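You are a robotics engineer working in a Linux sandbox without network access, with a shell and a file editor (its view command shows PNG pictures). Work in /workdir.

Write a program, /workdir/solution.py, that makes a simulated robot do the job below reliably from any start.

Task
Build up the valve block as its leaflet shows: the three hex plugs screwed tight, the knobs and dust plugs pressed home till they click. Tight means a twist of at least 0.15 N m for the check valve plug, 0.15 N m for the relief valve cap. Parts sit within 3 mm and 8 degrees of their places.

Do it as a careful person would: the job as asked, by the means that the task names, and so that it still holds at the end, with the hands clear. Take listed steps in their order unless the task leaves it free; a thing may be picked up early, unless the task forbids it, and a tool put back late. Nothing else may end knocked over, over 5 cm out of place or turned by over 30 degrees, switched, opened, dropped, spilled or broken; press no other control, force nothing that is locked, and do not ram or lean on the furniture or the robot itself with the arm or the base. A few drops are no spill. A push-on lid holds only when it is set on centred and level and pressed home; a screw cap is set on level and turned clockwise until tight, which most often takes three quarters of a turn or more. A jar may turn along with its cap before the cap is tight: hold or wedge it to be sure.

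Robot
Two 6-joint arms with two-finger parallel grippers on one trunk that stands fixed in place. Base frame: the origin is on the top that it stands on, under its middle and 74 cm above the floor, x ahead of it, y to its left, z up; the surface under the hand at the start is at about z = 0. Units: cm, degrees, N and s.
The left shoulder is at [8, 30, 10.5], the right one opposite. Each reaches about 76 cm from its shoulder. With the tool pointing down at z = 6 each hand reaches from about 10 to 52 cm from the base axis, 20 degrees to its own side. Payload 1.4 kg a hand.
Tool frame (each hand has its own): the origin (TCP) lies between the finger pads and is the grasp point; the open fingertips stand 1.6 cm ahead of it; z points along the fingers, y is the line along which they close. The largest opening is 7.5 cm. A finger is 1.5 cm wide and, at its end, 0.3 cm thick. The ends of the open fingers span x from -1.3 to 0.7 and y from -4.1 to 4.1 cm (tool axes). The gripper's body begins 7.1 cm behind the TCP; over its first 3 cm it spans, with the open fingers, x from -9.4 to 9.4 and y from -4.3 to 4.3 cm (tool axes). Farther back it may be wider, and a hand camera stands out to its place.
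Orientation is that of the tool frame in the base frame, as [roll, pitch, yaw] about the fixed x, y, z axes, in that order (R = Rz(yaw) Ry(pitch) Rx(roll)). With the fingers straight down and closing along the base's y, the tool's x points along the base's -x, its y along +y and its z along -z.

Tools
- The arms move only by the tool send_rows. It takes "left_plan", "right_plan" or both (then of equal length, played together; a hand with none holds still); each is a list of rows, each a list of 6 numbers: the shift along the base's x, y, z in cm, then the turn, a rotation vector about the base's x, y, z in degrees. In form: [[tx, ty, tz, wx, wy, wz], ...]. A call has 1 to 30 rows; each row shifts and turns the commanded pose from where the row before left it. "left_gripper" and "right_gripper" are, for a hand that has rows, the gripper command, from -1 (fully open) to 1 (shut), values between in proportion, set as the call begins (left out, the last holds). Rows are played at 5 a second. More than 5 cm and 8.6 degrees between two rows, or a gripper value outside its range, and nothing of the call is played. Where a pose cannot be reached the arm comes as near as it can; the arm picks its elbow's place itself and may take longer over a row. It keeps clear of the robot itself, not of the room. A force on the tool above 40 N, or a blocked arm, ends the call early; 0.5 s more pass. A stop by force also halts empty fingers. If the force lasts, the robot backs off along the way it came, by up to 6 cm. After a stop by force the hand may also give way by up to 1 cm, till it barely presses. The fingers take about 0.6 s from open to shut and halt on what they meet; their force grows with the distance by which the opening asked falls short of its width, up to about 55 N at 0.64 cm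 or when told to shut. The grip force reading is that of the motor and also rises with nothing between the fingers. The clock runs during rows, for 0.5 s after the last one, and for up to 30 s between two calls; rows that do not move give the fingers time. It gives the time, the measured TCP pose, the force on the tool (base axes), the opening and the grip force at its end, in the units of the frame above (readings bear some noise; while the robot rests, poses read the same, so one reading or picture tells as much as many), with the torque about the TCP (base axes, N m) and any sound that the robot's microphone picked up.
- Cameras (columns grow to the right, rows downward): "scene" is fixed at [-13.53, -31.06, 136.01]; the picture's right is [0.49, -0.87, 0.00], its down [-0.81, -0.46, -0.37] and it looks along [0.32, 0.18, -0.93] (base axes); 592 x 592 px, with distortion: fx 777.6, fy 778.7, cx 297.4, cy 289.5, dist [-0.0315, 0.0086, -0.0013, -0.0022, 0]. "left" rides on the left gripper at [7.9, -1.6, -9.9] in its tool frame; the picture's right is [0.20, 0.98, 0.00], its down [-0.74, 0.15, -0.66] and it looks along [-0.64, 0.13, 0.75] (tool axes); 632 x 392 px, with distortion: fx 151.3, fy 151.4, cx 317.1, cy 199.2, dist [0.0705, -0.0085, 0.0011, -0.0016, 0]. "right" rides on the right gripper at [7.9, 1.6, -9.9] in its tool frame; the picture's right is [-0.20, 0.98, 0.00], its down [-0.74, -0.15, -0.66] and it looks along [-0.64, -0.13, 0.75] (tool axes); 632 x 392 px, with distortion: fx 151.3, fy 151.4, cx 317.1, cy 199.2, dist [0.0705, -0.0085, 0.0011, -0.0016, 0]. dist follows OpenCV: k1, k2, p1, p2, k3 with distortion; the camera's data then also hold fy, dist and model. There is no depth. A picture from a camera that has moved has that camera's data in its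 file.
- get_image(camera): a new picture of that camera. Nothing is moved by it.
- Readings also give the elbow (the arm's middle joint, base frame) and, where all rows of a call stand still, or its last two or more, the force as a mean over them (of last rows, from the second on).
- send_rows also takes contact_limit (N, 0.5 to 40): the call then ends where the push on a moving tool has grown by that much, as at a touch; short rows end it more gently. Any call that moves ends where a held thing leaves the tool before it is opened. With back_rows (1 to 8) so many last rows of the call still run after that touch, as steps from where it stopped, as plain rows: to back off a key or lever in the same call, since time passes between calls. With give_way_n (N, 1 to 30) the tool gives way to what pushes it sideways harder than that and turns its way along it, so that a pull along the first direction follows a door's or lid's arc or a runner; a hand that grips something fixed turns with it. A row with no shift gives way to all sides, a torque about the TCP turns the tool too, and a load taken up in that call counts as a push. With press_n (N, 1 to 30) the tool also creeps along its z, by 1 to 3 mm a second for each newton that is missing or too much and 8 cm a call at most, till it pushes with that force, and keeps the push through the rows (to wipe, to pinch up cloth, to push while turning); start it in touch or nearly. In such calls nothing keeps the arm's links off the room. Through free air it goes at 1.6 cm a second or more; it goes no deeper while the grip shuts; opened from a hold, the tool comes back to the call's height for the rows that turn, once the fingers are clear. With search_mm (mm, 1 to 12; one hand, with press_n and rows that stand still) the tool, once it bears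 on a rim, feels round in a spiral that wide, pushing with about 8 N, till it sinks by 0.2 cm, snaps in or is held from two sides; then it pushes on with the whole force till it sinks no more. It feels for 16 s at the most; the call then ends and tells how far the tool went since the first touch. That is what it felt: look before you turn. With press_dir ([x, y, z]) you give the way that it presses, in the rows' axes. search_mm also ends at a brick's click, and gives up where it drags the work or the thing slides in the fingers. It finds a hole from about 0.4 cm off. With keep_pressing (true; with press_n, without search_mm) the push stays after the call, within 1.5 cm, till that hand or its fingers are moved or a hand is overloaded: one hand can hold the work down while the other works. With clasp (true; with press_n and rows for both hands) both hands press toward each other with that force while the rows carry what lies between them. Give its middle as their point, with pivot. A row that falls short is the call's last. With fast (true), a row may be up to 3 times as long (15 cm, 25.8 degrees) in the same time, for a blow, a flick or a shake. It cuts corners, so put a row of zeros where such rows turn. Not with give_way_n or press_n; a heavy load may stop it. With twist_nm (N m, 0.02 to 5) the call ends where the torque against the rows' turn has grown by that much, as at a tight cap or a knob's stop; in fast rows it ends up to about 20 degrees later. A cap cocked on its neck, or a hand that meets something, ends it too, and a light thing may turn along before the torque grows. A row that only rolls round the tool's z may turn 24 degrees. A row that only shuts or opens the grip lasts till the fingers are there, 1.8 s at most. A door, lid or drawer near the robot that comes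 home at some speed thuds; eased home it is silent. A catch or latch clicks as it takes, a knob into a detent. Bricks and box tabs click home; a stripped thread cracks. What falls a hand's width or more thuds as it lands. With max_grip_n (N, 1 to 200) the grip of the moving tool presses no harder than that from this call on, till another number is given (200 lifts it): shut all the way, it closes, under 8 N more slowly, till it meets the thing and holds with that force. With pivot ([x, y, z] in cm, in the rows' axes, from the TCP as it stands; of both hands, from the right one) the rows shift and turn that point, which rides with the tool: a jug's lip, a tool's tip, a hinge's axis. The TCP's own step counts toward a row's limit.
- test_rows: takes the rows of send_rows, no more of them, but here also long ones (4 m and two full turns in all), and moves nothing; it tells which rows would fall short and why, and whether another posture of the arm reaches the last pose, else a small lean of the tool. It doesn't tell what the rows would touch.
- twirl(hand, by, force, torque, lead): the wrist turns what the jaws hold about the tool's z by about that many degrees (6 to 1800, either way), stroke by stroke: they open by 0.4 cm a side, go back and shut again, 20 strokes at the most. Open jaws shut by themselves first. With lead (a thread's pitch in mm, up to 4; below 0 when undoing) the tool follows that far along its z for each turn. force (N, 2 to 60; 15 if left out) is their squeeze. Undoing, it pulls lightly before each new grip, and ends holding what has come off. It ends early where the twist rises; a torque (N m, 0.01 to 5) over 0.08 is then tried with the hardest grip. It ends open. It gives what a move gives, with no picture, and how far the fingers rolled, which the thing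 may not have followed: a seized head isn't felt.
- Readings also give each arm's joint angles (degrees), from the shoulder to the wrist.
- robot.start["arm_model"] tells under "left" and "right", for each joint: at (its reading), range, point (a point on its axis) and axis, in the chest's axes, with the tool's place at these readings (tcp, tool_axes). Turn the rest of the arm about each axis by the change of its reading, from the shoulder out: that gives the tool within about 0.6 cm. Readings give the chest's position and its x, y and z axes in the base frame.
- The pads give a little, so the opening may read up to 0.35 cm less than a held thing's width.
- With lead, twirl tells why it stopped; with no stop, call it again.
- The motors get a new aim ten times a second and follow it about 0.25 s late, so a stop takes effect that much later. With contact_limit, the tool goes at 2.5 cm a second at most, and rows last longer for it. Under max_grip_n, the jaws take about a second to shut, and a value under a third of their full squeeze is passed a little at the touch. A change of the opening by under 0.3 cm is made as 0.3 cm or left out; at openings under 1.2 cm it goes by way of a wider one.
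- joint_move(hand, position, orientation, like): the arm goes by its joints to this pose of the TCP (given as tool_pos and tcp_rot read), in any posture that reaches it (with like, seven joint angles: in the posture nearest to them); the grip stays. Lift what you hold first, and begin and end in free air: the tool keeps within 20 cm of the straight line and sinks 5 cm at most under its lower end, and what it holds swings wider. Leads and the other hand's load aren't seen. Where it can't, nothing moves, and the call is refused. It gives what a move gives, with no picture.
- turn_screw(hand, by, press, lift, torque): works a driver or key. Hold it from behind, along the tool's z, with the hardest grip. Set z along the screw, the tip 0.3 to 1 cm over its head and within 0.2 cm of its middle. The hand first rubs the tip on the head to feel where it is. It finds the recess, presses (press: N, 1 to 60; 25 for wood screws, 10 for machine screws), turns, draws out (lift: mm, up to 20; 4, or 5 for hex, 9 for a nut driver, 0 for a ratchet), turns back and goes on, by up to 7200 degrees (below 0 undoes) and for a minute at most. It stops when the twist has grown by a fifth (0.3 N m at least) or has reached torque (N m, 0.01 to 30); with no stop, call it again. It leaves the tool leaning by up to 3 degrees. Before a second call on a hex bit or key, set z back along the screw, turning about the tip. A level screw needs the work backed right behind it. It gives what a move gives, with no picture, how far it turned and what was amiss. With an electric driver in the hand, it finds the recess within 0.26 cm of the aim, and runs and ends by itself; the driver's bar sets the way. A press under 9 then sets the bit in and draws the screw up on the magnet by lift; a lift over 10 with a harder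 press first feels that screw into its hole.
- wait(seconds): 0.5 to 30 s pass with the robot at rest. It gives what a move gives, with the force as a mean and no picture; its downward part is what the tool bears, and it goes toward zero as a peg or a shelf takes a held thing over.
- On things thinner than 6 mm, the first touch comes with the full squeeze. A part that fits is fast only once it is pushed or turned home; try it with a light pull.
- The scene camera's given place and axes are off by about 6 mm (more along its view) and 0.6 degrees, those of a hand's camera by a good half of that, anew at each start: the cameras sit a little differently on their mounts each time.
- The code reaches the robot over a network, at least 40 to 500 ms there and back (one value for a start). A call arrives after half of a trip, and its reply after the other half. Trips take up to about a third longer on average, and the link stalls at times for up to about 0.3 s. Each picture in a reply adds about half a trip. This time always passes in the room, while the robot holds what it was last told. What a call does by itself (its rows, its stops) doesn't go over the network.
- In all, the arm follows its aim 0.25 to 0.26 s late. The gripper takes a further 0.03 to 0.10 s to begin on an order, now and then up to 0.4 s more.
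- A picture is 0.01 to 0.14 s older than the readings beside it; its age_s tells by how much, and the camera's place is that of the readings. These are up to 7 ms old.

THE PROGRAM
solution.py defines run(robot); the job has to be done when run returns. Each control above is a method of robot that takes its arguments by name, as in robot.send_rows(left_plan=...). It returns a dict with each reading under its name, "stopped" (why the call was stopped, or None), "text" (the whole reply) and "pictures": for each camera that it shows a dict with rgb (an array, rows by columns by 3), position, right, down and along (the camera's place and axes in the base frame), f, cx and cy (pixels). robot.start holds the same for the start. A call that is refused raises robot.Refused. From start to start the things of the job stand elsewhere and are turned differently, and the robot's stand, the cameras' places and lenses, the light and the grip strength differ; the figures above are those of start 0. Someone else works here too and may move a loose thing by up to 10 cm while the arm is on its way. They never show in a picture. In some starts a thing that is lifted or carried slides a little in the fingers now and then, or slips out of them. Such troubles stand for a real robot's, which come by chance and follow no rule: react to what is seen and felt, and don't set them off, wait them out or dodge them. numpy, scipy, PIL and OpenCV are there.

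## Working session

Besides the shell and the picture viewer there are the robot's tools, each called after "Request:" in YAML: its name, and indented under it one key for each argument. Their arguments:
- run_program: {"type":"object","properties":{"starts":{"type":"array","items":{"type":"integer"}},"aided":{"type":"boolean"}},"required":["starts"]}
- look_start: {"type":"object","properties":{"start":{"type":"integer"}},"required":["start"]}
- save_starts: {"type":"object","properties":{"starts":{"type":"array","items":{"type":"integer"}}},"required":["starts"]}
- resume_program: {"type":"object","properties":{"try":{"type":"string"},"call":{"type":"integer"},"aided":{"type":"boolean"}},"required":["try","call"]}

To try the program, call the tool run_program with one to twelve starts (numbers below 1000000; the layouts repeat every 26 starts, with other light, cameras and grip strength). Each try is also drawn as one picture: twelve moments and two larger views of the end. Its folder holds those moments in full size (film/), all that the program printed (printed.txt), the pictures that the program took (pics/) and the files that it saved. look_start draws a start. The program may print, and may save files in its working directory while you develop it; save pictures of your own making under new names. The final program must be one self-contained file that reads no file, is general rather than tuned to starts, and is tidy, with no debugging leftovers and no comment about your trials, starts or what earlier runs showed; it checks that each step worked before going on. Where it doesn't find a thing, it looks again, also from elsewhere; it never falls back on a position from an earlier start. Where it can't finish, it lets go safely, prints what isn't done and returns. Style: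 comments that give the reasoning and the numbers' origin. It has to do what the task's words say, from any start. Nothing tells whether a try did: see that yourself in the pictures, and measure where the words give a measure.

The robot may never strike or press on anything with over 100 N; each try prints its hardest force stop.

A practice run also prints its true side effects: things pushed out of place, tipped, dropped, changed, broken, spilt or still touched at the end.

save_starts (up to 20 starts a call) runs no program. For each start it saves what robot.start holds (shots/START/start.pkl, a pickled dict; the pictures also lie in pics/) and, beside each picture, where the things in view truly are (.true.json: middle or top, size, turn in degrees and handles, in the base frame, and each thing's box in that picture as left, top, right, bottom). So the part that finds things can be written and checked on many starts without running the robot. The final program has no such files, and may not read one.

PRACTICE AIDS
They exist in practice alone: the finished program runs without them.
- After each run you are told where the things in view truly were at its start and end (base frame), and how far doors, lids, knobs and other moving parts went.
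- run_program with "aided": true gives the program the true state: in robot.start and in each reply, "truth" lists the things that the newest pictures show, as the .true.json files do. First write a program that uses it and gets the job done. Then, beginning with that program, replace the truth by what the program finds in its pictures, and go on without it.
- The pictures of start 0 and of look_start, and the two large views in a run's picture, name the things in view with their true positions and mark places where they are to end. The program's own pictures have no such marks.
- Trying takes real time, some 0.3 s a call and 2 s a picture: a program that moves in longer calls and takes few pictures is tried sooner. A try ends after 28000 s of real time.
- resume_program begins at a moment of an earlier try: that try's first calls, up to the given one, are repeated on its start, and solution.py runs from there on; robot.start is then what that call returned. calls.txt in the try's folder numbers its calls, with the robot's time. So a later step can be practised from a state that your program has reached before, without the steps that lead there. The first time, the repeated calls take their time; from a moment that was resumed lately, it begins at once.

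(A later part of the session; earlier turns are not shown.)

```bash
cd /workdir && ls && ls dev | head -100 && cat build.sh
```

```text
build.sh
dev
pics
res.sh
runs
shots
solution.py
src
src_042
src_pre039
src_v1
start0
tools_truth.py
v
_all.py
a.py
b1.pkl
b1.py
b2.pkl
b2.py
b3.py
c1.pkl
c1.py
c2.py
c3.py
c4.py
c5.py
calls.py
cam.py
comb1.py
d1.py
dead.py
dead2.py
e1.py
e10.py
e11.py
e12.py
e13.py
e14.py
e2.py
e3.py
e4.py
e40.py
e41.py
e42.py
e43.py
e44.py
e5.py
e6.py
e7.py
e8.py
e9.py
ed.py
ev.py
exp1.py
exp2.py
exp3.py
exp4.py
f1.py
f2.py
f3.pkl
f3.py
fake.py
fe.py
final_039.py
final_042.py
fr.py
ft1.py
g1.py
g2.py
g3.py
g4.py
g40.py
g41.py
g5.py
h41.py
harness.py
hd.py
hops.py
hs.py
inject.py
job.py
k7.py
k8.py
kin.py
kn.py
kn2.py
kn3.py
kn4.py
kn5.py
kn6.py
kn7.py
kn8.py
knobs.pkl
knobs2.pkl
l1.py
lean1.py
lean2.py
lean3.py
lib.py
lines.py
lint.py
lk.py
m1.py
mem.sh
mini.py
miss.py
moved.py
mv.py
n.sh
ob2.py
onblk.py
ortho.py
p1.py
#!/bin/bash
# usage: build.sh [dev/expN.py]   (no argument: final program)
cd /workdir
python - "$@" <<'P'
import glob,sys
s='\n\n'.join(open(f).read() for f in sorted(glob.glob('src/*.py')))
if len(sys.argv)>1:
    s=s.replace('def run(robot)','def _run(robot)')+'\n\n'+open('dev/harness.py').read()+'\n\n'+''.join(open(f).read()+'\n' for f in sys.argv[1:])
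open('solution.py','w').write(s)
compile(s,'solution.py','exec')
P
```

```bash
cd /workdir && diff -r src_042 src
```

```text
diff -r src_042/40_parts.py src/40_parts.py
83c83,84
<                    (6.55, 0.78), (7.7, 0.36)), (0, 90), 5.5, 4.6, faint=0.3, least=0.06, sure=0.1)
---
>                    (6.55, 0.78), (7.7, 0.36)), (0, 90), 4.0, 3.4, faint=0.3, least=0.06, sure=0.1,
>              squeeze=50)
122a124,128
> 
>     @property
>     def in_tray(self):
>         """Whether it is in its tray's hole or on its peg, and so goes where the tray goes."""
>         return self.perched and self.kind in (SPOOL, *RINGS) and self.centre[2] < TOP - 1.5
diff -r src_042/55_find.py src/55_find.py
218,220c218,220
<         patches = self.patches(views, part.centre, self.room.level(part.centre), part.kind.colour,
<                                half, most, part)
<         if not patches:
---
>         level = self.room.level(part.centre)
>         patches = self.patches(views, part.centre, level, part.kind.colour, half, most, part)
>         if not patches or part.foot < level - 3:  # or too little of it stands out of its bore
296a297,308
>     def find_stem(self, spool, views):
>         """Turns a lying spool end for end about its thick body, if the views fit that better.
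> 
>         Only its stem, 1.15 cm long, tells the ends apart, so each view may place it for itself.
>         """
>         turned = Part(SPOOL, spool.centre - 1.15 * spool.axis, -spool.axis)
>         patches = self.patches(views, (spool.centre + turned.centre) / 2,
>                                self.room.level(spool.centre), SPOOL.colour, 4.8, skip=spool)
>         best = max(spool, turned, key=lambda part: sum(
>             best_place([patch], part, square(1.2, 0.1), True).gain for patch in patches))
>         spool.centre, spool.axis = best.centre, best.axis
> 
325a338,339
>                 if fresh.kind is SPOOL and abs(fresh.axis[2]) < 0.5:
>                     self.find_stem(fresh, known)
diff -r src_042/70_handle.py src/70_handle.py
326c326,327
<         if arm.line(point + 2.3 * UP, grip.axes) is None:
---
>         lift = max(2.3, self.room.level(part.centre) + 1.2 - part.foot) * UP  # out of any hole
>         if arm.line(point + lift, grip.axes) is None:
349c350
<         arm.slide(point + 2.3 * UP, grip.axes, speed=5.0, rest=3, free=False)
---
>         arm.slide(point + lift, grip.axes, speed=5.0, rest=3, free=False)
353c354
<         if part.perched and kind is SPOOL:
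---
>         if part.in_tray and kind is SPOOL:
356c357
<             if self.room.behind_block(arm.camera(arm.joints)[0], part.centre + 2.3 * UP, 1.0):
---
>             if self.room.behind_block(arm.camera(arm.joints)[0], part.centre + lift, 1.0):
452,453c453
<         self.finder.finds = [find for find in self.finder.finds if not (
<             best_of(find).perched and best_of(find).kind in (SPOOL, *RINGS))]
---
>         self.finder.finds = [find for find in self.finder.finds if not best_of(find).in_tray]
493c493,496
<         if self.finder.recheck(part, views) is None:
---
>         fresh = self.finder.recheck(part, views)
>         if part.in_tray and (fresh is None or fresh.doubtful):  # its tray may have been moved
>             self.take_stock(views)
>         elif fresh is None:
507c510
<             # Of a pair, the left one goes to the left seat.
---
>             # Of a pair, one that is on the block goes first, or else the left one to the left seat.
509c512,513
<                 self.finder.blanks_at(part), -part.centre[1] * seat.bore[1]))
---
>                 self.finder.blanks_at(part), self.room.level(part.centre) < TOP,
>                 -part.centre[1] * seat.bore[1]))
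524c528
<             spot = fresh.centre
---
>             spot, along = fresh.centre, fresh.axis @ part.axis
528c532
<             elif (norm(spot - part.centre) < 1.2 and abs(fresh.axis @ part.axis) > 0.9
---
>             elif (norm(spot - part.centre) < 1.2 and max(along, -along * kind.reversible) > 0.9
diff -r src_042/80_job.py src/80_job.py
39c39
<     (SPOOL, SPOOL_BORES, 0.0, -3.2, -2.3, -3.65),
---
>     (SPOOL, SPOOL_BORES, 0.0, -2.2, -1.4, -3.65),
262c262
<         self.release(arm, arm.width + room, 1.0 if seat.kind is SPOOL else 2.5)
---
>         self.release(arm, arm.width + room, 4.0 if seat.kind is SPOOL else 2.5)
265,269c265,274
<     def stands(self, arm, seat):
<         """Feels for a spool's upper end. One that has missed its bore has toppled by now."""
<         if arm is None:
<             point = seat.point(2.6 + TIP)
<             arm, axes = self.over(point, HEADINGS[::3], 3.5)
---
>     def stands(self, seat):
>         """Feels for a spool's stem, which is 0.72 cm thick and ends 4.05 cm over the block.
> 
>         A spool that has missed its bore has toppled by now. One that is upside down ends 1.1 cm
>         lower, with its stem in the spring, and is loose again.
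>         """
>         point = seat.point(3.35 + TIP)
>         arm, axes = self.over(point, HEADINGS[::3], 3.5)
>         self.align(arm, point)
>         for point in (point, point - 1.3 * UP):
271,274c276,288
<         arm.shut(8)
<         there = arm.width > 0.4  # its stem is 0.72 cm thick
<         self.release(arm, 2.4, 3.0)
<         return there
---
>             arm.settle(point, axes, 0.12, height=0.15)
>             arm.shut(8)
>             width = arm.width
>             if 0.4 < width < 1.1:
>                 self.release(arm, 3.0)
>                 return True
>             arm.let_go(3.5)
>         self.release(arm, 3.5, 4.0)
>         if width > 1.1:
>             spool = Part(SPOOL, seat.part(seat.rest - 1.1).centre, -UP)
>             spool.gain, spool.match, spool.perched = 2.0, 2.0, True
>             self.finder.finds.append({SPOOL: spool})
>         return False
295c309
<             return self.stands(arm, seat)
---
>             return self.stands(seat)
```

```bash
cd /workdir && cat src/80_job.py
```

```text
# ---------------------------------------------------------------------------------------------
# The job
# ---------------------------------------------------------------------------------------------


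class Seat:
    """Where a part goes. Heights are those of the part's lower end over the block's top.

    A part that misses its hole stops at the rim, one that is commanded to the aim and gets
    below enough is in, and rest is where it ends up. Readings of a touch are 0.2 cm too deep.
    """

    def __init__(self, block, kind, bore, rim, aim, enough, rest):
        self.block, self.kind, self.bore = block, kind, bore
        self.rim, self.aim, self.enough, self.rest = rim, aim, enough, rest
        self.drops = rest < -2  # the part falls down its bore once it is let go
        self.filled = self.done = False
        self.turned = 0  # degrees by which its plug has been screwed in

    def point(self, height):
        return self.block.point(self.bore) + height * UP

    def part(self, height=None):
        height = self.rest if height is None else height
        return Part(self.kind, self.point(height + self.kind.length / 2))


# The leaflet's steps 2 to 9: part, bores, and the heights rim, aim, enough and rest.
LEAFLET = [
    (POPPET, [RELIEF_BORE], -0.5, -1.2, -0.8, -5.9),
    (BALL, CHECK_BORES, 0.0, -0.2, 0.4, -4.95),
    (RELIEF_SPRING, [RELIEF_BORE], -SEAT, -1.6, -1.1, -4.05),
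    (CHECK_SPRING, CHECK_BORES, -SEAT, -1.45, -1.05, -3.4),
    (RELIEF_RING, [RELIEF_BORE], 0.4, 0.4, 0.95, -0.42),
    (CHECK_RING, CHECK_BORES, 0.4, 0.4, 0.95, -0.42),
    (RELIEF_CAP, [RELIEF_BORE], 0.05, -1.2, -0.55, -1.3),
    (CHECK_PLUG, CHECK_BORES, 0.05, -1.2, -0.55, -1.3),
    (RETURN_SPRING, SPOOL_BORES, 0.0, -1.1, -0.7, -5.9),
    (SPOOL, SPOOL_BORES, 0.0, -2.2, -1.4, -3.65),
    (KNOB, SPOOL_BORES, 4.05, 3.1, 3.45, 2.85),
    (DUST_PLUGS["red"], [PORTS["red"]], 0.0, -1.0, -0.6, -1.0),
    (DUST_PLUGS["blue"], [PORTS["blue"]], 0.0, -1.0, -0.6, -1.0)]
# The depth and the radius of the opening through which each coloured part drops.
MOUTHS = {POPPET: (SEAT, 1.24), RELIEF_SPRING: (SEAT, 1.24), CHECK_SPRING: (SEAT, 1.04),
          RETURN_SPRING: (0.0, 0.81)}

# Where to try when a part misses its hole, along the tool's x and y. Holes take a part from
# about 0.15 cm off, and the pads tell its y better than the camera tells its x.
HOPS = [(0, 0), (0.2, 0), (-0.2, 0), (0, 0.18), (0, -0.18), (0.4, 0), (-0.4, 0),
        (0.2, 0.2), (-0.2, -0.2), (0.2, -0.2), (-0.2, 0.2), (0.6, 0), (-0.6, 0)]


class Job(Handler):
    """Builds the parts in, one seat after the other."""

    def __init__(self, robot):
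        super().__init__(robot)
        self.seats = []

    @property
    def holder(self):
        return next((arm for arm in self.arms if arm.load is not None), None)

    def hover(self, arm, seat):
        """Holds the part over its seat; gives the tool's axes."""
        axes, joints = self.put_poses(arm, arm.load, seat, 2.0)
        i = self.first_reachable(arm, joints, range(len(joints)))
        if i is None:
            raise Trouble(f"the {seat.kind.name} cannot be brought to its seat in this grip")
        self.travel(arm, joints[i, 1], rest=1)
        arm.slide(seat.point(max(seat.rim, 0) + 1.2) - axes[i] @ arm.load.at(0), axes[i],
                  speed=5.0, rest=4)
        self.align(arm, arm.load.posed(*arm.pose()).at(0))
        return axes[i]

    def lower(self, arm, seat):
        """Lowers the held part into its hole, trying round about where it meets the rim."""
        axes, end = self.hover(arm, seat), arm.load.at(0)
        side = unit(axes[:, 1] * [1, 1, 0])

        def pose(height, hop):
            return seat.point(height) - axes @ end + np.array(hop) @ [np.cross(side, UP), side]

        # A long way in is made in stages, each of which presses a missed rim with some 12 N.
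        depths = np.linspace(seat.rim, seat.aim, 2 + int((seat.rim - seat.aim) / 1.5))[1:]
        slack = seat.enough - seat.aim
        for hop in HOPS:
            arm.slide(pose(seat.rim + 0.6, hop), axes, speed=4.0, rest=2, free=False)
            arm.slide(pose(seat.rim + 0.25, hop), axes, speed=3.0, rest=3)
            arm.settle(pose(seat.rim + 0.25, hop), axes, 0.05, end, 0.2)
            for depth in depths:
                arm.slide(pose(depth, hop), axes, speed=2.5, rest=3, free=False)
                lag = self.height(arm) - depth
                if lag > 0.25 and arm.force[2] < 3.5:  # the joints stick; nothing is in the way
                    arm.slide(pose(depth - lag + 0.1, hop), axes, speed=2.5, rest=3, free=False)
                # What is to drop down its bore must hang free, or it has only slid in the fingers.
                if self.height(arm) > depth + slack or seat.drops and arm.force[2] > 4.5:
                    break
            else:
                return
            if seat.kind in SCREWED:  # its thread starts 0.7 cm below where it meets the O-ring
                slack = max(slack, self.height(arm) - 0.45 - seat.aim)
        raise Trouble(f"the {seat.kind.name} does not go in")

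    @staticmethod
    def height(arm):
        return arm.load.posed(*arm.pose()).at(0)[2] - TOP

    def over(self, point, headings, opening):
        """The arm and the heading, of these, with which the fingers reach a point on the block."""
        options = []
        for arm in self.able:
            joints, gaps = self.usable(arm, np.tile(point + 0.2 * UP, (len(headings), 1)),
                                       aimed(headings), opening, self.room.fitted, 2.3)
            costs = awkward(joints[:, 0]) + np.arange(len(headings)) / 8 + 0.7 * arm.folded
            i = self.first_reachable(arm, joints, [i for i in costs.argsort() if gaps[i] > 0])
            if i is not None:
                options.append((costs[i], arm, headings[i], joints[i, 1]))
        if not options:
            raise Trouble("no hand reaches that place on the block")
        _, arm, heading, joints = min(options, key=lambda option: option[0])
        self.travel(arm, joints, opening)
        return arm, aimed(heading)

    def ring_offset(self, arm, seat):
        """How far off its seat an O-ring seems to lie, if the hand's camera shows it at all."""
        view, home, ring = self.fitted_view(self.snap(arm)), seat.part(), seat.part()
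        for starts in (np.zeros((1, 3)), 2.2 * circle(8)):
            if not ring.seen:
                ring = max((self.finder.locate([view], Part(seat.kind, home.centre + start), 1.3)
                            for start in starts), key=lambda part: part.gain)
                ring = self.finder.locate([view], self.finder.locate([view], ring), 0.3)
        return [ring.centre - home.centre] if ring.seen else []

    def centre_ring(self, arm, seat):
        """Tells whether an O-ring lies flat in its seat; one that rides on the rim is wiped in.

        Such a ring is raised and off to one side. From one side the two may cancel, so it is
        looked at from two. Then the fingers shut just over the block's top, along the line on
        which it is off, till they are as far apart as it is wide, and it drops in.
        """
        width, middle = 2 * seat.kind.radius, seat.point(TIP + 0.2)
        for _ in range(7):
            offsets = self.ring_offset(arm, seat)
            behind = bearing(arm.pose()[1][:, 0])
            arm, _ = self.over(middle, behind + np.array([0, 30, -30, 60, -60, 90, -90]), WIDE)
            offsets += self.ring_offset(arm, seat)
            if not offsets:
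                return False
            if norm(offsets).max() < 0.2:  # a seated one measures up to 0.15 cm off
                return True
            way, far = unit(np.mean(offsets, 0)), norm(offsets).max()
            point = middle + way * max(far - 1.4, 0)
            heading = bearing(way) + np.add.outer([0, 15, -15, 30, -30], [90, -90]).ravel()
            arm, axes = self.over(point, heading, min(width + 2 * far + 0.9, WIDE))
            self.align(arm, point)
            arm.slide(point + 0.4 * UP, axes, speed=5.0, rest=3)
            arm.settle(point, axes, 0.06, height=0.1)
            arm.shut(14, width - 0.1)
            self.release(arm, width + 0.6)
        raise Trouble(f"the {seat.kind.name} does not lie flat")

    def press_home(self, arm, seat):
        """Presses in steps till the click; push fits here take up to about 25 N."""
        joints = arm.joints
        for force in (8, 14, 20, 26, 31, 35):
            arm.push(joints, force)
            if "snap" in arm.heard or self.height(arm) < seat.rest - 1.2:  # or it has slid off
                break
        arm.follow([joints], speed=6.0, free=False)
        if "snap" not in arm.heard:
            raise Trouble(f"the {seat.kind.name} did not click")

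    def tighten(self, seat):
        """Screws a plug in by strokes of whole flats; tells whether it was there to be turned."""
        kind, options = seat.kind, []
        opening, angles = 2 * kind.radius + 0.6, np.arange(-180, 181, 10)
        point = seat.point(0.85 + TIP + 0.15)  # the fingertips just over the flange
        for arm in self.able:
            outward = bearing(point - arm.base)
            joints, gaps = self.usable(arm, np.tile(point, (len(angles), 1)),
                                       aimed(outward + angles), opening, self.room.fitted[-1:], 1.8)
            for first, flats in product(range(len(angles)), (1, 2, 3)):
                span = slice(first, first + 6 * flats + 1)
                if first + 6 * flats < len(angles) and gaps[span].min() > 0.1:
                    options.append((awkward(joints[span, 0]).max() - 2 * flats
                                    + 0.5 * arm.folded,
                                    arm, outward + angles[span][::-1], joints[span][::-1]))
        options.sort(key=lambda option: option[0])
        for _, arm, headings, joints in options[:30]:
            if arm.can_reach([joints[0, 1], *joints[::2, 0]]):
                break
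        else:
            raise Trouble(f"the {kind.name} cannot be turned")
        self.travel(arm, joints[0, 1], opening)
        self.align(arm, point)
        while seat.turned < 1800:  # the threads are three turns long
            arm.slide(point, aimed(headings[0]), speed=5.0, rest=3)
            arm.settle(point, aimed(headings[0]), 0.12, height=0.15)
            there = norm(arm.miss(point, aimed(headings[0]), TIP * UP)[0]) < 0.45
            if there:
                arm.shut(20)
            if not (there and kind.width - 0.5 < arm.width < kind.width + 0.3):
                if seat.turned > 360:  # by then it is in its thread, and cannot have got away
                    raise Trouble(f"the fingers do not get hold of the {kind.name}'s head")
                break
            for heading in headings[3::3]:
                seat.turned += 30
                free = self.turn_head(arm, point - 0.15 * UP, aimed(heading), twist_nm=0.3)
                if (not free or abs(self.twist(arm)) > 0.22) and self.is_tight(arm):
                    self.release(arm, opening)
                    return True
            arm.let_go(opening)
            for heading in headings[::-6][1:-1]:
                arm.slide(point, aimed(heading), speed=15.0, rest=0)
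        self.release(arm, opening)
        return False

    @staticmethod
    def turn_head(arm, point, axes, **options):
        """Turns the fingers with a plug's head between them; tells whether they got there."""
        free = arm.slide(point, axes, speed=8.0, free=False, **options)
        if arm.width < 2.0:  # the smallest head is 2.7 cm across its flats
            raise Trouble("the fingers have slid off a plug's head")
        return free

    @staticmethod
    def twist(arm):
        return arm.reply[arm.hand + "_torque"][2]

    def is_tight(self, arm):
        """Turns on gently. The wrist's friction is about 0.1 N m of what the torque reads."""
        point, axes = arm.pose()
        for angle in range(2, 21, 2):
            self.turn_head(arm, point, turn(-angle * UP) @ axes, rest=3)
            if self.twist(arm) > 0.36:
                return True
        return False

    def book(self, seat, filled):
        """Notes that a seat has got its part, or has not after all."""
        seat.filled, seat.turned = filled, 0
        self.room.fitted = [seat.part() for seat in self.seats if seat.filled]
        self.finder.loose[seat.kind] += -1 if filled else 1
        self.finder.share_out()

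    def place(self, seat):
        """Brings a part to its seat, and lets go of it once it is in."""
        arm = self.holder or self.fetch(seat)
        arm.heard = ""
        try:
            self.lower(arm, seat)
            if seat.kind in CLICKED:
                self.press_home(arm, seat)
        except Trouble:
            if seat.kind is KNOB and arm.load is not None:
                # Its hole is somewhere underneath, and will show when it is turned over.
                arm.load.tip(-arm.load.axis)
            raise
        self.book(seat, True)
        room = 0.45 if seat.rim < 0 else 0.7  # down in an O-ring's seat there is little of it
        self.release(arm, arm.width + room, 4.0 if seat.kind is SPOOL else 2.5)
        return arm

    def stands(self, seat):
        """Feels for a spool's stem, which is 0.72 cm thick and ends 4.05 cm over the block.

        A spool that has missed its bore has toppled by now. One that is upside down ends 1.1 cm
        lower, with its stem in the spring, and is loose again.
        """
        point = seat.point(3.35 + TIP)
        arm, axes = self.over(point, HEADINGS[::3], 3.5)
        self.align(arm, point)
        for point in (point, point - 1.3 * UP):
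            arm.slide(point, axes, speed=5.0, rest=3)
            arm.settle(point, axes, 0.12, height=0.15)
            arm.shut(8)
            width = arm.width
            if 0.4 < width < 1.1:
                self.release(arm, 3.0)
                return True
            arm.let_go(3.5)
        self.release(arm, 3.5, 4.0)
        if width > 1.1:
            spool = Part(SPOOL, seat.part(seat.rest - 1.1).centre, -UP)
            spool.gain, spool.match, spool.perched = 2.0, 2.0, True
            self.finder.finds.append({SPOOL: spool})
        return False

    def has_dropped(self, arm, seat):
        """Whether a coloured part has gone down its bore; one that has not is loose again."""
        view, (depth, radius) = self.fitted_view(self.snap(arm)), MOUTHS[seat.kind]
        if not self.finder.sticks_out(view, seat.kind, seat.point(-depth), radius):
            return True
        stuck = self.finder.locate([view], seat.part(seat.aim), 0.6)
        stuck.perched = True
        lying = self.finder.identify([view], stuck.centre, TOP, [seat.kind]).get(seat.kind, stuck)
        part = max(stuck, lying, key=lambda part: part.gain)
        if part.match > 0.35:
            self.finder.finds.append({seat.kind: part})
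            self.finder.share_out()
        return part.match <= 0.35

    def is_in(self, seat, arm):
        """Sees a part home that has been let go. The others were felt or heard going in."""
        if seat.kind in SCREWED:
            return self.tighten(seat)
        if seat.kind is SPOOL:
            return self.stands(seat)
        if seat.kind not in (*RINGS, *MOUTHS):
            return True
        arm = arm or self.over(seat.point(TIP + 0.2), HEADINGS[::3], WIDE)[0]
        return self.centre_ring(arm, seat) if seat.kind in RINGS else self.has_dropped(arm, seat)

    def fit(self, seat):
        """Builds one part in. After a trouble it goes on from where it was."""
        if not self.is_in(seat, None if seat.filled else self.place(seat)):
            self.book(seat, False)
            raise Trouble(f"the {seat.kind.name} is not in its seat")
        seat.done = True

    def trace(self, arm, seat, place):
        """Looks for a part that has got away at that place.

        What was right over its bore and shows nowhere else has gone into it.
        """
        kind, above = seat.kind, norm((place - seat.point(0))[:2]) < 2.0
        if not (above and kind in MOUTHS) or self.has_dropped(arm, seat):
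            self.search(kind, place)
        if above and self.finder.missing(kind) > self.unfound and kind not in CLICKED:
            self.book(seat, True)
        self.unfound = self.finder.missing(kind)

    def recover(self, seat, trouble):
        """Gets the hands clear, and puts down what they hold."""
        for arm in [arm for arm in self.able if arm.load is not None or not arm.folded]:
            place = (arm.load.posed(*arm.pose()).centre if arm.load else arm.pose()[0])
            if arm.load is not None and not isinstance(trouble, Dropped):
                arm.rise(2.5)
                arm.correct(-arm.local)
                self.set_down(arm, seat)
                continue
            self.release(arm, (arm.held_width if arm.load else arm.width) + 0.6, 2.0)
            if self.finder.missing(seat.kind) > self.unfound:
                self.trace(arm, seat, place)

    def persist(self, seat):
        """Tries a step till it is done, with a fresh look at everything after every third try."""
        trouble, self.failures, self.unfound = None, [], self.finder.missing(seat.kind)
        for attempt in range(10):
            try:
                if trouble is not None:
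                    self.recover(seat, trouble)
                if attempt % 3 == 0 and attempt and not (seat.filled or self.holder):
                    self.take_stock()
                return self.fit(seat)
            except SETBACKS as new:
                trouble = new
                print(f"Setback with the {seat.kind.name}: {trouble}.")
        raise trouble

    def prepare(self):
        self.bearings()
        self.take_stock(self.views)
        self.seats = [Seat(self.block, kind, bore, *heights)
                      for kind, bores, *heights in LEAFLET for bore in bores]

    def build(self):
        for seat in self.seats:
            if not seat.done:
                self.persist(seat)

    def stand_back(self):
        """Lets go of what is held, on the bench if that can be done, and folds both arms away."""
        for arm in self.arms:
            if arm.load is not None:
                with suppress(*SETBACKS):
                    self.set_down(arm, next(seat for seat in self.seats if not seat.done))
            if arm.load is not None:
                with suppress(Trouble):
                    arm.feel(0.5, 8.0)
                self.release(arm)
        for arm in sorted(self.arms, key=lambda arm: arm.folded) * 2:
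            with suppress(Trouble):
                self.travel(arm, arm.home)


def run(robot):
    job = Job(robot)
    try:
        job.prepare()
        job.build()
        print("The valve block is built up.")
    except SETBACKS as trouble:
        left = [seat.kind.name for seat in job.seats if not seat.done]
        print(f"Stopped, as {trouble}. Not built in: {', '.join(left) or 'any part'}.")
    finally:
        job.stand_back()
```

```bash
cd /workdir && cat dev/job.py dev/inject.py dev/g41.py; echo ------; cat dev/harness.py
```

```text
# ---- tracing of the real job (dev only)
Grip.__new__.__defaults__=(0,0,0,0)
def _t(p,name,lim=99):
    T=[t for t in (_STATE['truth'] or []) if name.endswith(t['name'])]
    t=min(T,key=lambda t:norm(p-t['centre'])) if T else None
    return t if t is not None and norm(p-t['centre'])<lim else None
def _s(x):
    if isinstance(x,Part): return f"<{x.kind.name} {np.round(x.centre,2)} t{tilt_of(x.axis):.0f} g{x.gain:.1f} m{x.match:.2f}>"
    if isinstance(x,Arm): return x.hand
    if isinstance(x,Seat): return f"[{x.kind.name} {x.bore[1]:+.1f}]"
    if isinstance(x,Grip): return f"grip({x.arm.hand} tilt {tilt_of(-x.axes[:,2]):.0f} op {x.opening:.1f} direct {x.direct} askew {x.askew} risk {x.risk:.1f} left {x.left:.0f} q {np.round(x.joints[0])})"
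    if isinstance(x,View): return f"pic{getattr(x,'number','')}"
    if isinstance(x,Kind): return x.name
    if isinstance(x,(tuple,list)): return ' '.join(_s(y) for y in x[:6])
    if isinstance(x,np.ndarray): return str(np.round(x,2)) if x.size<=3 else ''
    return str(x)[:120]
def _trace(cls,name,after=None,before=None,quiet=False):
    f=cls.__dict__.get(name)
    if f is None: return
    def g(self,*a,**k):
        if before: before(self,*a)
        try: r=f(self,*a,**k)
        except Trouble as e:
            if not hasattr(e,'seen'): note('  !!',name,type(e).__name__,e); e.seen=1
            raise
        except Exception as e:
            if not hasattr(e,'seen'): note('  !! BUG',name,type(e).__name__,e,_tb.format_exc()[-700:].replace('\n',' // ')); e.seen=1
            raise
        x=after(self,r,*a) if after else ''
        if not quiet: note('  '+name,_s(a),'->',_s(r),'|',x if x is not None else '')
        return r
    setattr(cls,name,g)
def _vs(part):
    t=part and _t(part.centre,part.kind.name,12)
    return t and f"truth-belief {np.round(t['centre']-part.centre,2)} tilt {t['tilt']}"
def _held(job,arm,err=0):
    if arm.load is None: return ''
    p,A=arm.pose(); c=arm.load.posed(p,A).centre+err; t=_t(c,arm.load.kind.name,4)
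    return f"pic{_STATE['pics']} w {arm.width} "+(f"truth-belief(tool) {np.round((t['centre']-c)@A,2)} tilt {t['tilt']}" if t else '')
_snap=Bench.snap
def _sn(self,arm):
    v=_snap(self,arm); _LASTV[0]=v; d=_VIEWS[-1]
    d.update(load=None if arm.load is None else (arm.load.kind.name,arm.load.centre.copy(),arm.load.axis.copy()),why=[f.name for f in _tb.extract_stack()[-7:-1] if f.name!='g'],
             parts=[(p.kind.name,p.centre.copy(),p.axis.copy(),p.perched) for p in self.room.parts],fitted=[(p.kind.name,p.centre.copy()) for p in self.room.fitted],seat=_STATE.get('seat'))
    return v
Bench.snap=_sn
def _fit0(job,seat):
    _STATE['seat']=(seat.kind.name,seat.bore); note('FIT',_s(seat),'cpu',round(_time.process_time()))
    if SNAPS: save(job,_s(seat))
def _fit1(job,r,seat):
    t=_t(seat.part().centre,seat.kind.name,5); return f"pic{_STATE['pics']} "+(f"truth {np.round(t['centre']-seat.part().centre,2)} tilt {t['tilt']}" if t else 'no truth')
_trace(Job,'fit',_fit1,_fit0)
_trace(Job,'tighten',lambda j,r,seat:(j.snap(max(j.arms,key=lambda a:norm(a.joints-a.home))) and _fit1(j,r,seat)))
_trace(Job,'is_tight',lambda j,r,arm:(j.twist(arm),arm.width))
def _again(j,arm): return f' local {np.round(arm.local,2)}'
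_inh=Finder.in_hand; _LASTV=[0]
_trace(Job,'hover',lambda j,r,arm,seat:_held(j,arm)+_again(j,arm))
_trace(Handler,'touch'); _trace(Job,'over'); _trace(Job,'centre_ring'); _trace(Job,'stands'); _trace(Job,'ring_offset',lambda j,r,arm,seat:_fit1(j,r,seat)); _trace(Job,'has_dropped'); _trace(Handler,'take_stock',before=lambda j,*a:note('  STOCK'),quiet=True); _trace(Handler,'examine')
_loc=Finder.locate
def _lo(f,views,part,*a):
    r=_loc(f,views,part,*a)
    if _tb.extract_stack()[-2].name in('take',): note('    look',_s(r),'shift',r and r.centre-part.centre,_vs(r))
    return r
Finder.locate=_lo
_trace(Job,'lower'); _trace(Job,'press_home'); _trace(Job,'recover',before=lambda j,*a:note('  RECOVER'),quiet=True)
_trace(Handler,'plan_grip',quiet=True); _trace(Handler,'set_down'); _trace(Handler,'search',before=lambda j,*a:note('  SEARCH',_s(a)))
_trace(Handler,'take',lambda j,r,grip,*a:_held(j,grip.arm)); _trace(Bench,'look_at'); _trace(Bench,'travel',quiet=True); _trace(Handler,'fetch',quiet=True)
_trace(Finder,'recheck',lambda f,r,part,view:str(_vs(r or part))+(' DOUBT' if r and r.doubtful else ''))
_trace(Finder,'find_hole',lambda f,r,k,v:k.axis); _trace(Handler,'plan_rest')
_trace(Finder,'in_hand',lambda f,r,arm,*a:f"shift {np.round(r.centre-arm.load.centre,2)}")
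_trace(Arm,'push',lambda a,r,*x:(a.load.posed(*a.pose()).at(0).round(2).tolist(),a.reply[a.hand+'_wrist_force'],a.reply.get('heard'),a.width))
_h=Job.height; _HC=[0]
def _hh(arm):
    r=_h(arm)
    if _HC[0]!=_STATE['calls'] and _tb.extract_stack()[-2].name!='press_home': note('    height',r,arm.load.posed(*arm.pose()).at(0),arm.reply[arm.hand+'_wrist_force'],arm.reply.get('heard') or '')
    _HC[0]=_STATE['calls']; return r
Job.height=staticmethod(_hh)
_send=Arm.send
def _sd(self,*a,**k):
    try: return _send(self,*a,**k)
    finally:
        r=self.reply
        if r['stopped'] and 'torque grew' not in r['stopped'] or 'out of reach' in r['text']: note('    STOP',self.hand,r['stopped'],[l for l in r['text'].split('\n') if 'reach' in l])
        if r.get('heard'): note('    heard',r['heard'])
Arm.send=_sd
SNAPS=True
def _prep(job,r): 
    keep(job); note('block',job.block.origin,'able',[a.hand for a in job.able],'cpu',round(_time.process_time()))
    for p in job.room.parts: note('   ',_s(p))
_trace(Job,'prepare',_prep,quiet=True)
def _main(robot):
    if 'RESUME' in globals():
        job=load(robot,*RESUME); keep(job)
        try: job.build(); print('built')
        except Trouble as e: print('Not done:',e)
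        job.stand_back()
    elif 'MODE' in globals(): MODE(robot)
    else: _run(robot)
# ---- dev only: drops parts on purpose, to exercise the recovery
import json as _json
_INJ={}
def _layout(robot):
    T=robot.start['truth']
    def d(i):
        U=_json.load(open(f'/workdir/shots/{i}/pics/000_scene.true.json'))['things']
        return sum(min([50]+[norm(np.array(t['centre'])-u['centre']) for u in U if u['name']==t['name']]) for t in T)
    return min(range(26),key=d)
def _drop(arm,why):
    _INJ.clear(); note('NOTE inject',why,arm.load.kind.name,arm.load.posed(*arm.pose()).centre)
    if arm.load.kind is SPOOL:
        p,A=arm.pose(); q=arm.line(p+UP,A@turn([0,-20,0]))
        if q is not None: _follow2(arm,q,speed=6.0)
    load,arm.load=arm.load,None
    arm.hold(3,arm.width+1.0); arm.load=load; arm.hold(5,0.0)
_follow2=Arm.follow
def _fol2(self,path,*a,**k):
    if _STATE['time']>LIMIT+100: raise SystemError('dev time limit')
    if _INJ and self.load is not None:
        names=[f.name for f in _tb.extract_stack()[-8:]]; R=_INJ['rng']
        if _INJ.get('type')=='A' and 'take' in names:
            _follow2(self,path,*a,**k); p,A=self.pose(); w=R.uniform(0,7)
            q=self.line(p+R.uniform(.4,1.3)*np.array([np.cos(w),np.sin(w),0]),A)
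            if q is not None: _follow2(self,q,speed=4.0)
            _drop(self,'lift')
        if _INJ.get('type')=='B' and 'travel' in names and np.abs(self.joints-np.asarray(path)[-1]).max()>10:
            P=np.vstack([self.joints,path]); W=np.vstack([np.linspace(*l,20,endpoint=False) for l in zip(P,P[1:])])
            n=int(R.uniform(.1,.95)*len(W)); _follow2(self,[*P[1:1+n//20],W[n]],*a,**k); _drop(self,'travel')
        if _INJ.get('type')=='C' and 'hover' in names and 'travel' not in names: _drop(self,'hover')
    return _follow2(self,path,*a,**k)
Arm.follow=_fol2
def MODE(robot):
    L=_layout(robot); kinds,quiet,seed=GROUPS(L); R=np.random.default_rng(seed+L); note('NOTE layout',L)
    job=Job(robot); job.prepare(); dead=[]
    for seat in job.seats:
        if seat.kind not in kinds or any(np.allclose(seat.bore,b) for b in dead): continue
        _INJ.clear()
        if seat.kind not in quiet:
            p=[.6,.4,0] if seat.kind in RINGS else [0,1,0] if seat.kind is SPOOL else [.2,.65,.15]
            _INJ.update(type=R.choice(list('ABC'),p=p),rng=R)
        t=_STATE['time']
        try: job.persist(seat); print('ok',seat.kind.name,round(_STATE['time']-t))
        except SETBACKS as e:
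            print('FAILED',seat.kind.name,e,round(_STATE['time']-t)); note('!! FAILED',e); dead.append(seat.bore); _INJ.clear(); job.stand_back(); seat.done=True
        if _STATE['time']>LIMIT: break
    _INJ.clear(); job.stand_back()
LIMIT=1250
def GROUPS(L):
    if L in (2,4,5,8,12,22): return (RETURN_SPRING,SPOOL,KNOB),KINDS,41
    return (SPOOL,),(),41
------
# ---- dev harness (not part of the final program)
import pickle as _pickle, traceback as _tb, time as _time, os as _os
np.set_printoptions(linewidth=200,suppress=True,precision=2)
_LOG=[]; _NOTES=[]; _STATE={'calls':0,'pics':0,'truth':None,'time':0}
def note(*a):
    _NOTES.append(f"[{_STATE['calls']} p{_STATE['pics']} {_STATE['time']:.0f}s] "+' '.join(str(np.round(x,2)) if isinstance(x,(float,np.floating,np.ndarray)) else str(x) for x in a))
    open('notes.txt','a').write(_NOTES[-1]+'\n')
class Recorder:
    def __init__(s,r): s._r=r; s.start=r.start; s.Refused=r.Refused
    def __getattr__(s,name):
        if name.startswith('_'): raise AttributeError(name)
        f=getattr(s._r,name)
        def call(**k):
            r=f(**k); _STATE['calls']+=1
            q=dict(r); q['pictures']={c:{a:b for a,b in p.items() if a!='rgb'} for c,p in r.get('pictures',{}).items()}
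            if name=='get_image': _STATE['pics']+=1
            if r.get('truth'): _STATE['truth']=r['truth']
            _STATE['time']=r.get('time',_STATE['time']) or _STATE['time']
            _LOG.append((name,k,q)); return r
        return call
_VIEWS=[]
_picture=Arm.picture
def _pic(self):
    v=_picture(self); v.number=_STATE['pics']
    _VIEWS.append(dict(number=v.number,call=_STATE['calls'],hand=self.hand,motors=v.motors.copy(),opening=v.opening,offsets=self.offsets.copy(),mount=self.mount.copy(),eye=v.eye.copy(),axes=v.axes.copy(),truth=_LOG[-1][2].get('truth')))
    return v
Arm.picture=_pic
_EXTRA={}
def _finish(robot):
    st={k:v for k,v in robot.start.items()}
    _pickle.dump(dict(start=st,log=_LOG,views=_VIEWS,extra=_EXTRA),open('log.pkl','wb'))
    open('notes.txt','w').write('\n'.join(_NOTES)+'\n')
def run(robot):
    r=Recorder(robot); t=_time.process_time()
    try: _main(r)
    except Exception: print(_tb.format_exc()[-1500:]); note(_tb.format_exc())
    print('calls',_STATE['calls'],'pics',_STATE['pics'],'cpu',round(_time.process_time()-t),'MB',__import__('resource').getrusage(0).ru_maxrss//1024)
    _finish(robot)
_follow=Arm.follow
def _fol(self,path,*a,**k):
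    q0=self.joints.copy(); r=_follow(self,path,*a,**k); g=np.asarray(path)[-1]
    _EXTRA.setdefault('moves',[]).append((self.hand,_STATE['calls'],q0,np.asarray(path).copy(),self.joints.copy(),self.leads.copy(),k.get('rest',2)))
    return r
Arm.follow=_fol
# ---- snapshots for resume_program
import types as _types
_ZS={}
class _Z:
    def __init__(s,a): s.b=cv2.imencode('.png',a)[1] if a.ndim==2 else cv2.imencode('.jpg',a,[cv2.IMWRITE_JPEG_QUALITY,97,cv2.IMWRITE_JPEG_SAMPLING_FACTOR,cv2.IMWRITE_JPEG_SAMPLING_FACTOR_444])[1]
class _P(_pickle.Pickler):
    def persistent_id(s,o):
        if isinstance(o,Recorder): return ('robot',)
        if isinstance(o,Kind): return ('kind',o.name)
        if isinstance(o,type) and globals().get(o.__name__) is o and o.__module__==Kind.__module__: return ('cls',o.__name__)
    def reducer_override(s,o):
        if isinstance(o,_Z): return (cv2.imdecode,(o.b,-1))
        if type(o).__module__==Kind.__module__ and hasattr(o,'__dict__') and not isinstance(o,(type,_types.FunctionType,Exception)):
            d=dict(o.__dict__)
            if isinstance(o,View):
                d['cache']={}
                d.pop('_z',None); z=o.__dict__.setdefault('_z',{})
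                if 'rgb' in d:
                    if 'rgb' not in z: z['rgb']=_Z(d['rgb'])
                    d['rgb']=z['rgb']
                if 'hidden' in d: d['hidden']=_Z(d['hidden'])
            import copyreg
            return (copyreg._reconstructor,(type(o),object,None),d)
        return NotImplemented
class _U(_pickle.Unpickler):
    def persistent_load(s,p):
        if p[0]=='robot': return s.robot
        if p[0]=='kind': return next(k for k in KINDS if k.name==p[1])
        return globals()[p[1]]
_SAVED={}
def save(job,tag=''):
    n=_STATE['calls']+_STATE.get('base',0)
    _P(open(f'snap_{n}.pkl','wb')).dump((job,_TRUTH)); note('SNAP',n,tag)
def load(robot,run,n):
    u=_U(open(f'/workdir/runs/{run}/snap_{n}.pkl','rb')); u.robot=robot; _STATE['base']=n
    job,t=u.load(); _TRUTH[:]=t; _EXTRA['from']=(run,n); return job
_TRUTH=[]
def keep(b):
    _EXTRA.update(block=(*b.block.origin[:2],b.block.heading),offsets={a.hand:a.offsets for a in b.arms},mount={a.hand:a.mount for a in b.arms},shift={a.hand:a.shift for a in b.arms},tint={a.hand:getattr(a,'tint',None) for a in b.arms})
def truth_parts(b):
    """parts from the truth of all pictures so far, in my frame"""
    off=b.block.origin-[26.3,round(b.block.origin[1]/5)*5,TOP]; T=[]
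    for d in _VIEWS:
        for t in d['truth'] or []:
            if not any(t['name']==u['name'] and norm(np.array(t['centre'])-u['centre'])<1 for u in T): T.append(t)
    return T,off
def true_room(b):
    """fills the room's parts from the saved truth (axes of lying parts from the finder)"""
    old=b.room.parts; b.room.parts=[]
    for t in _TRUTH:
        c=np.array(t['centre']); near=min(old,key=lambda p:norm(p.centre-c))
        ks=[k for k in KINDS if k.name.endswith(t['name'])]
        k=near.kind if near.kind in ks else ks[0]
        b.room.parts.append(Part(k,c,UP if t['tilt']<5 or k is BALL else near.axis))
```

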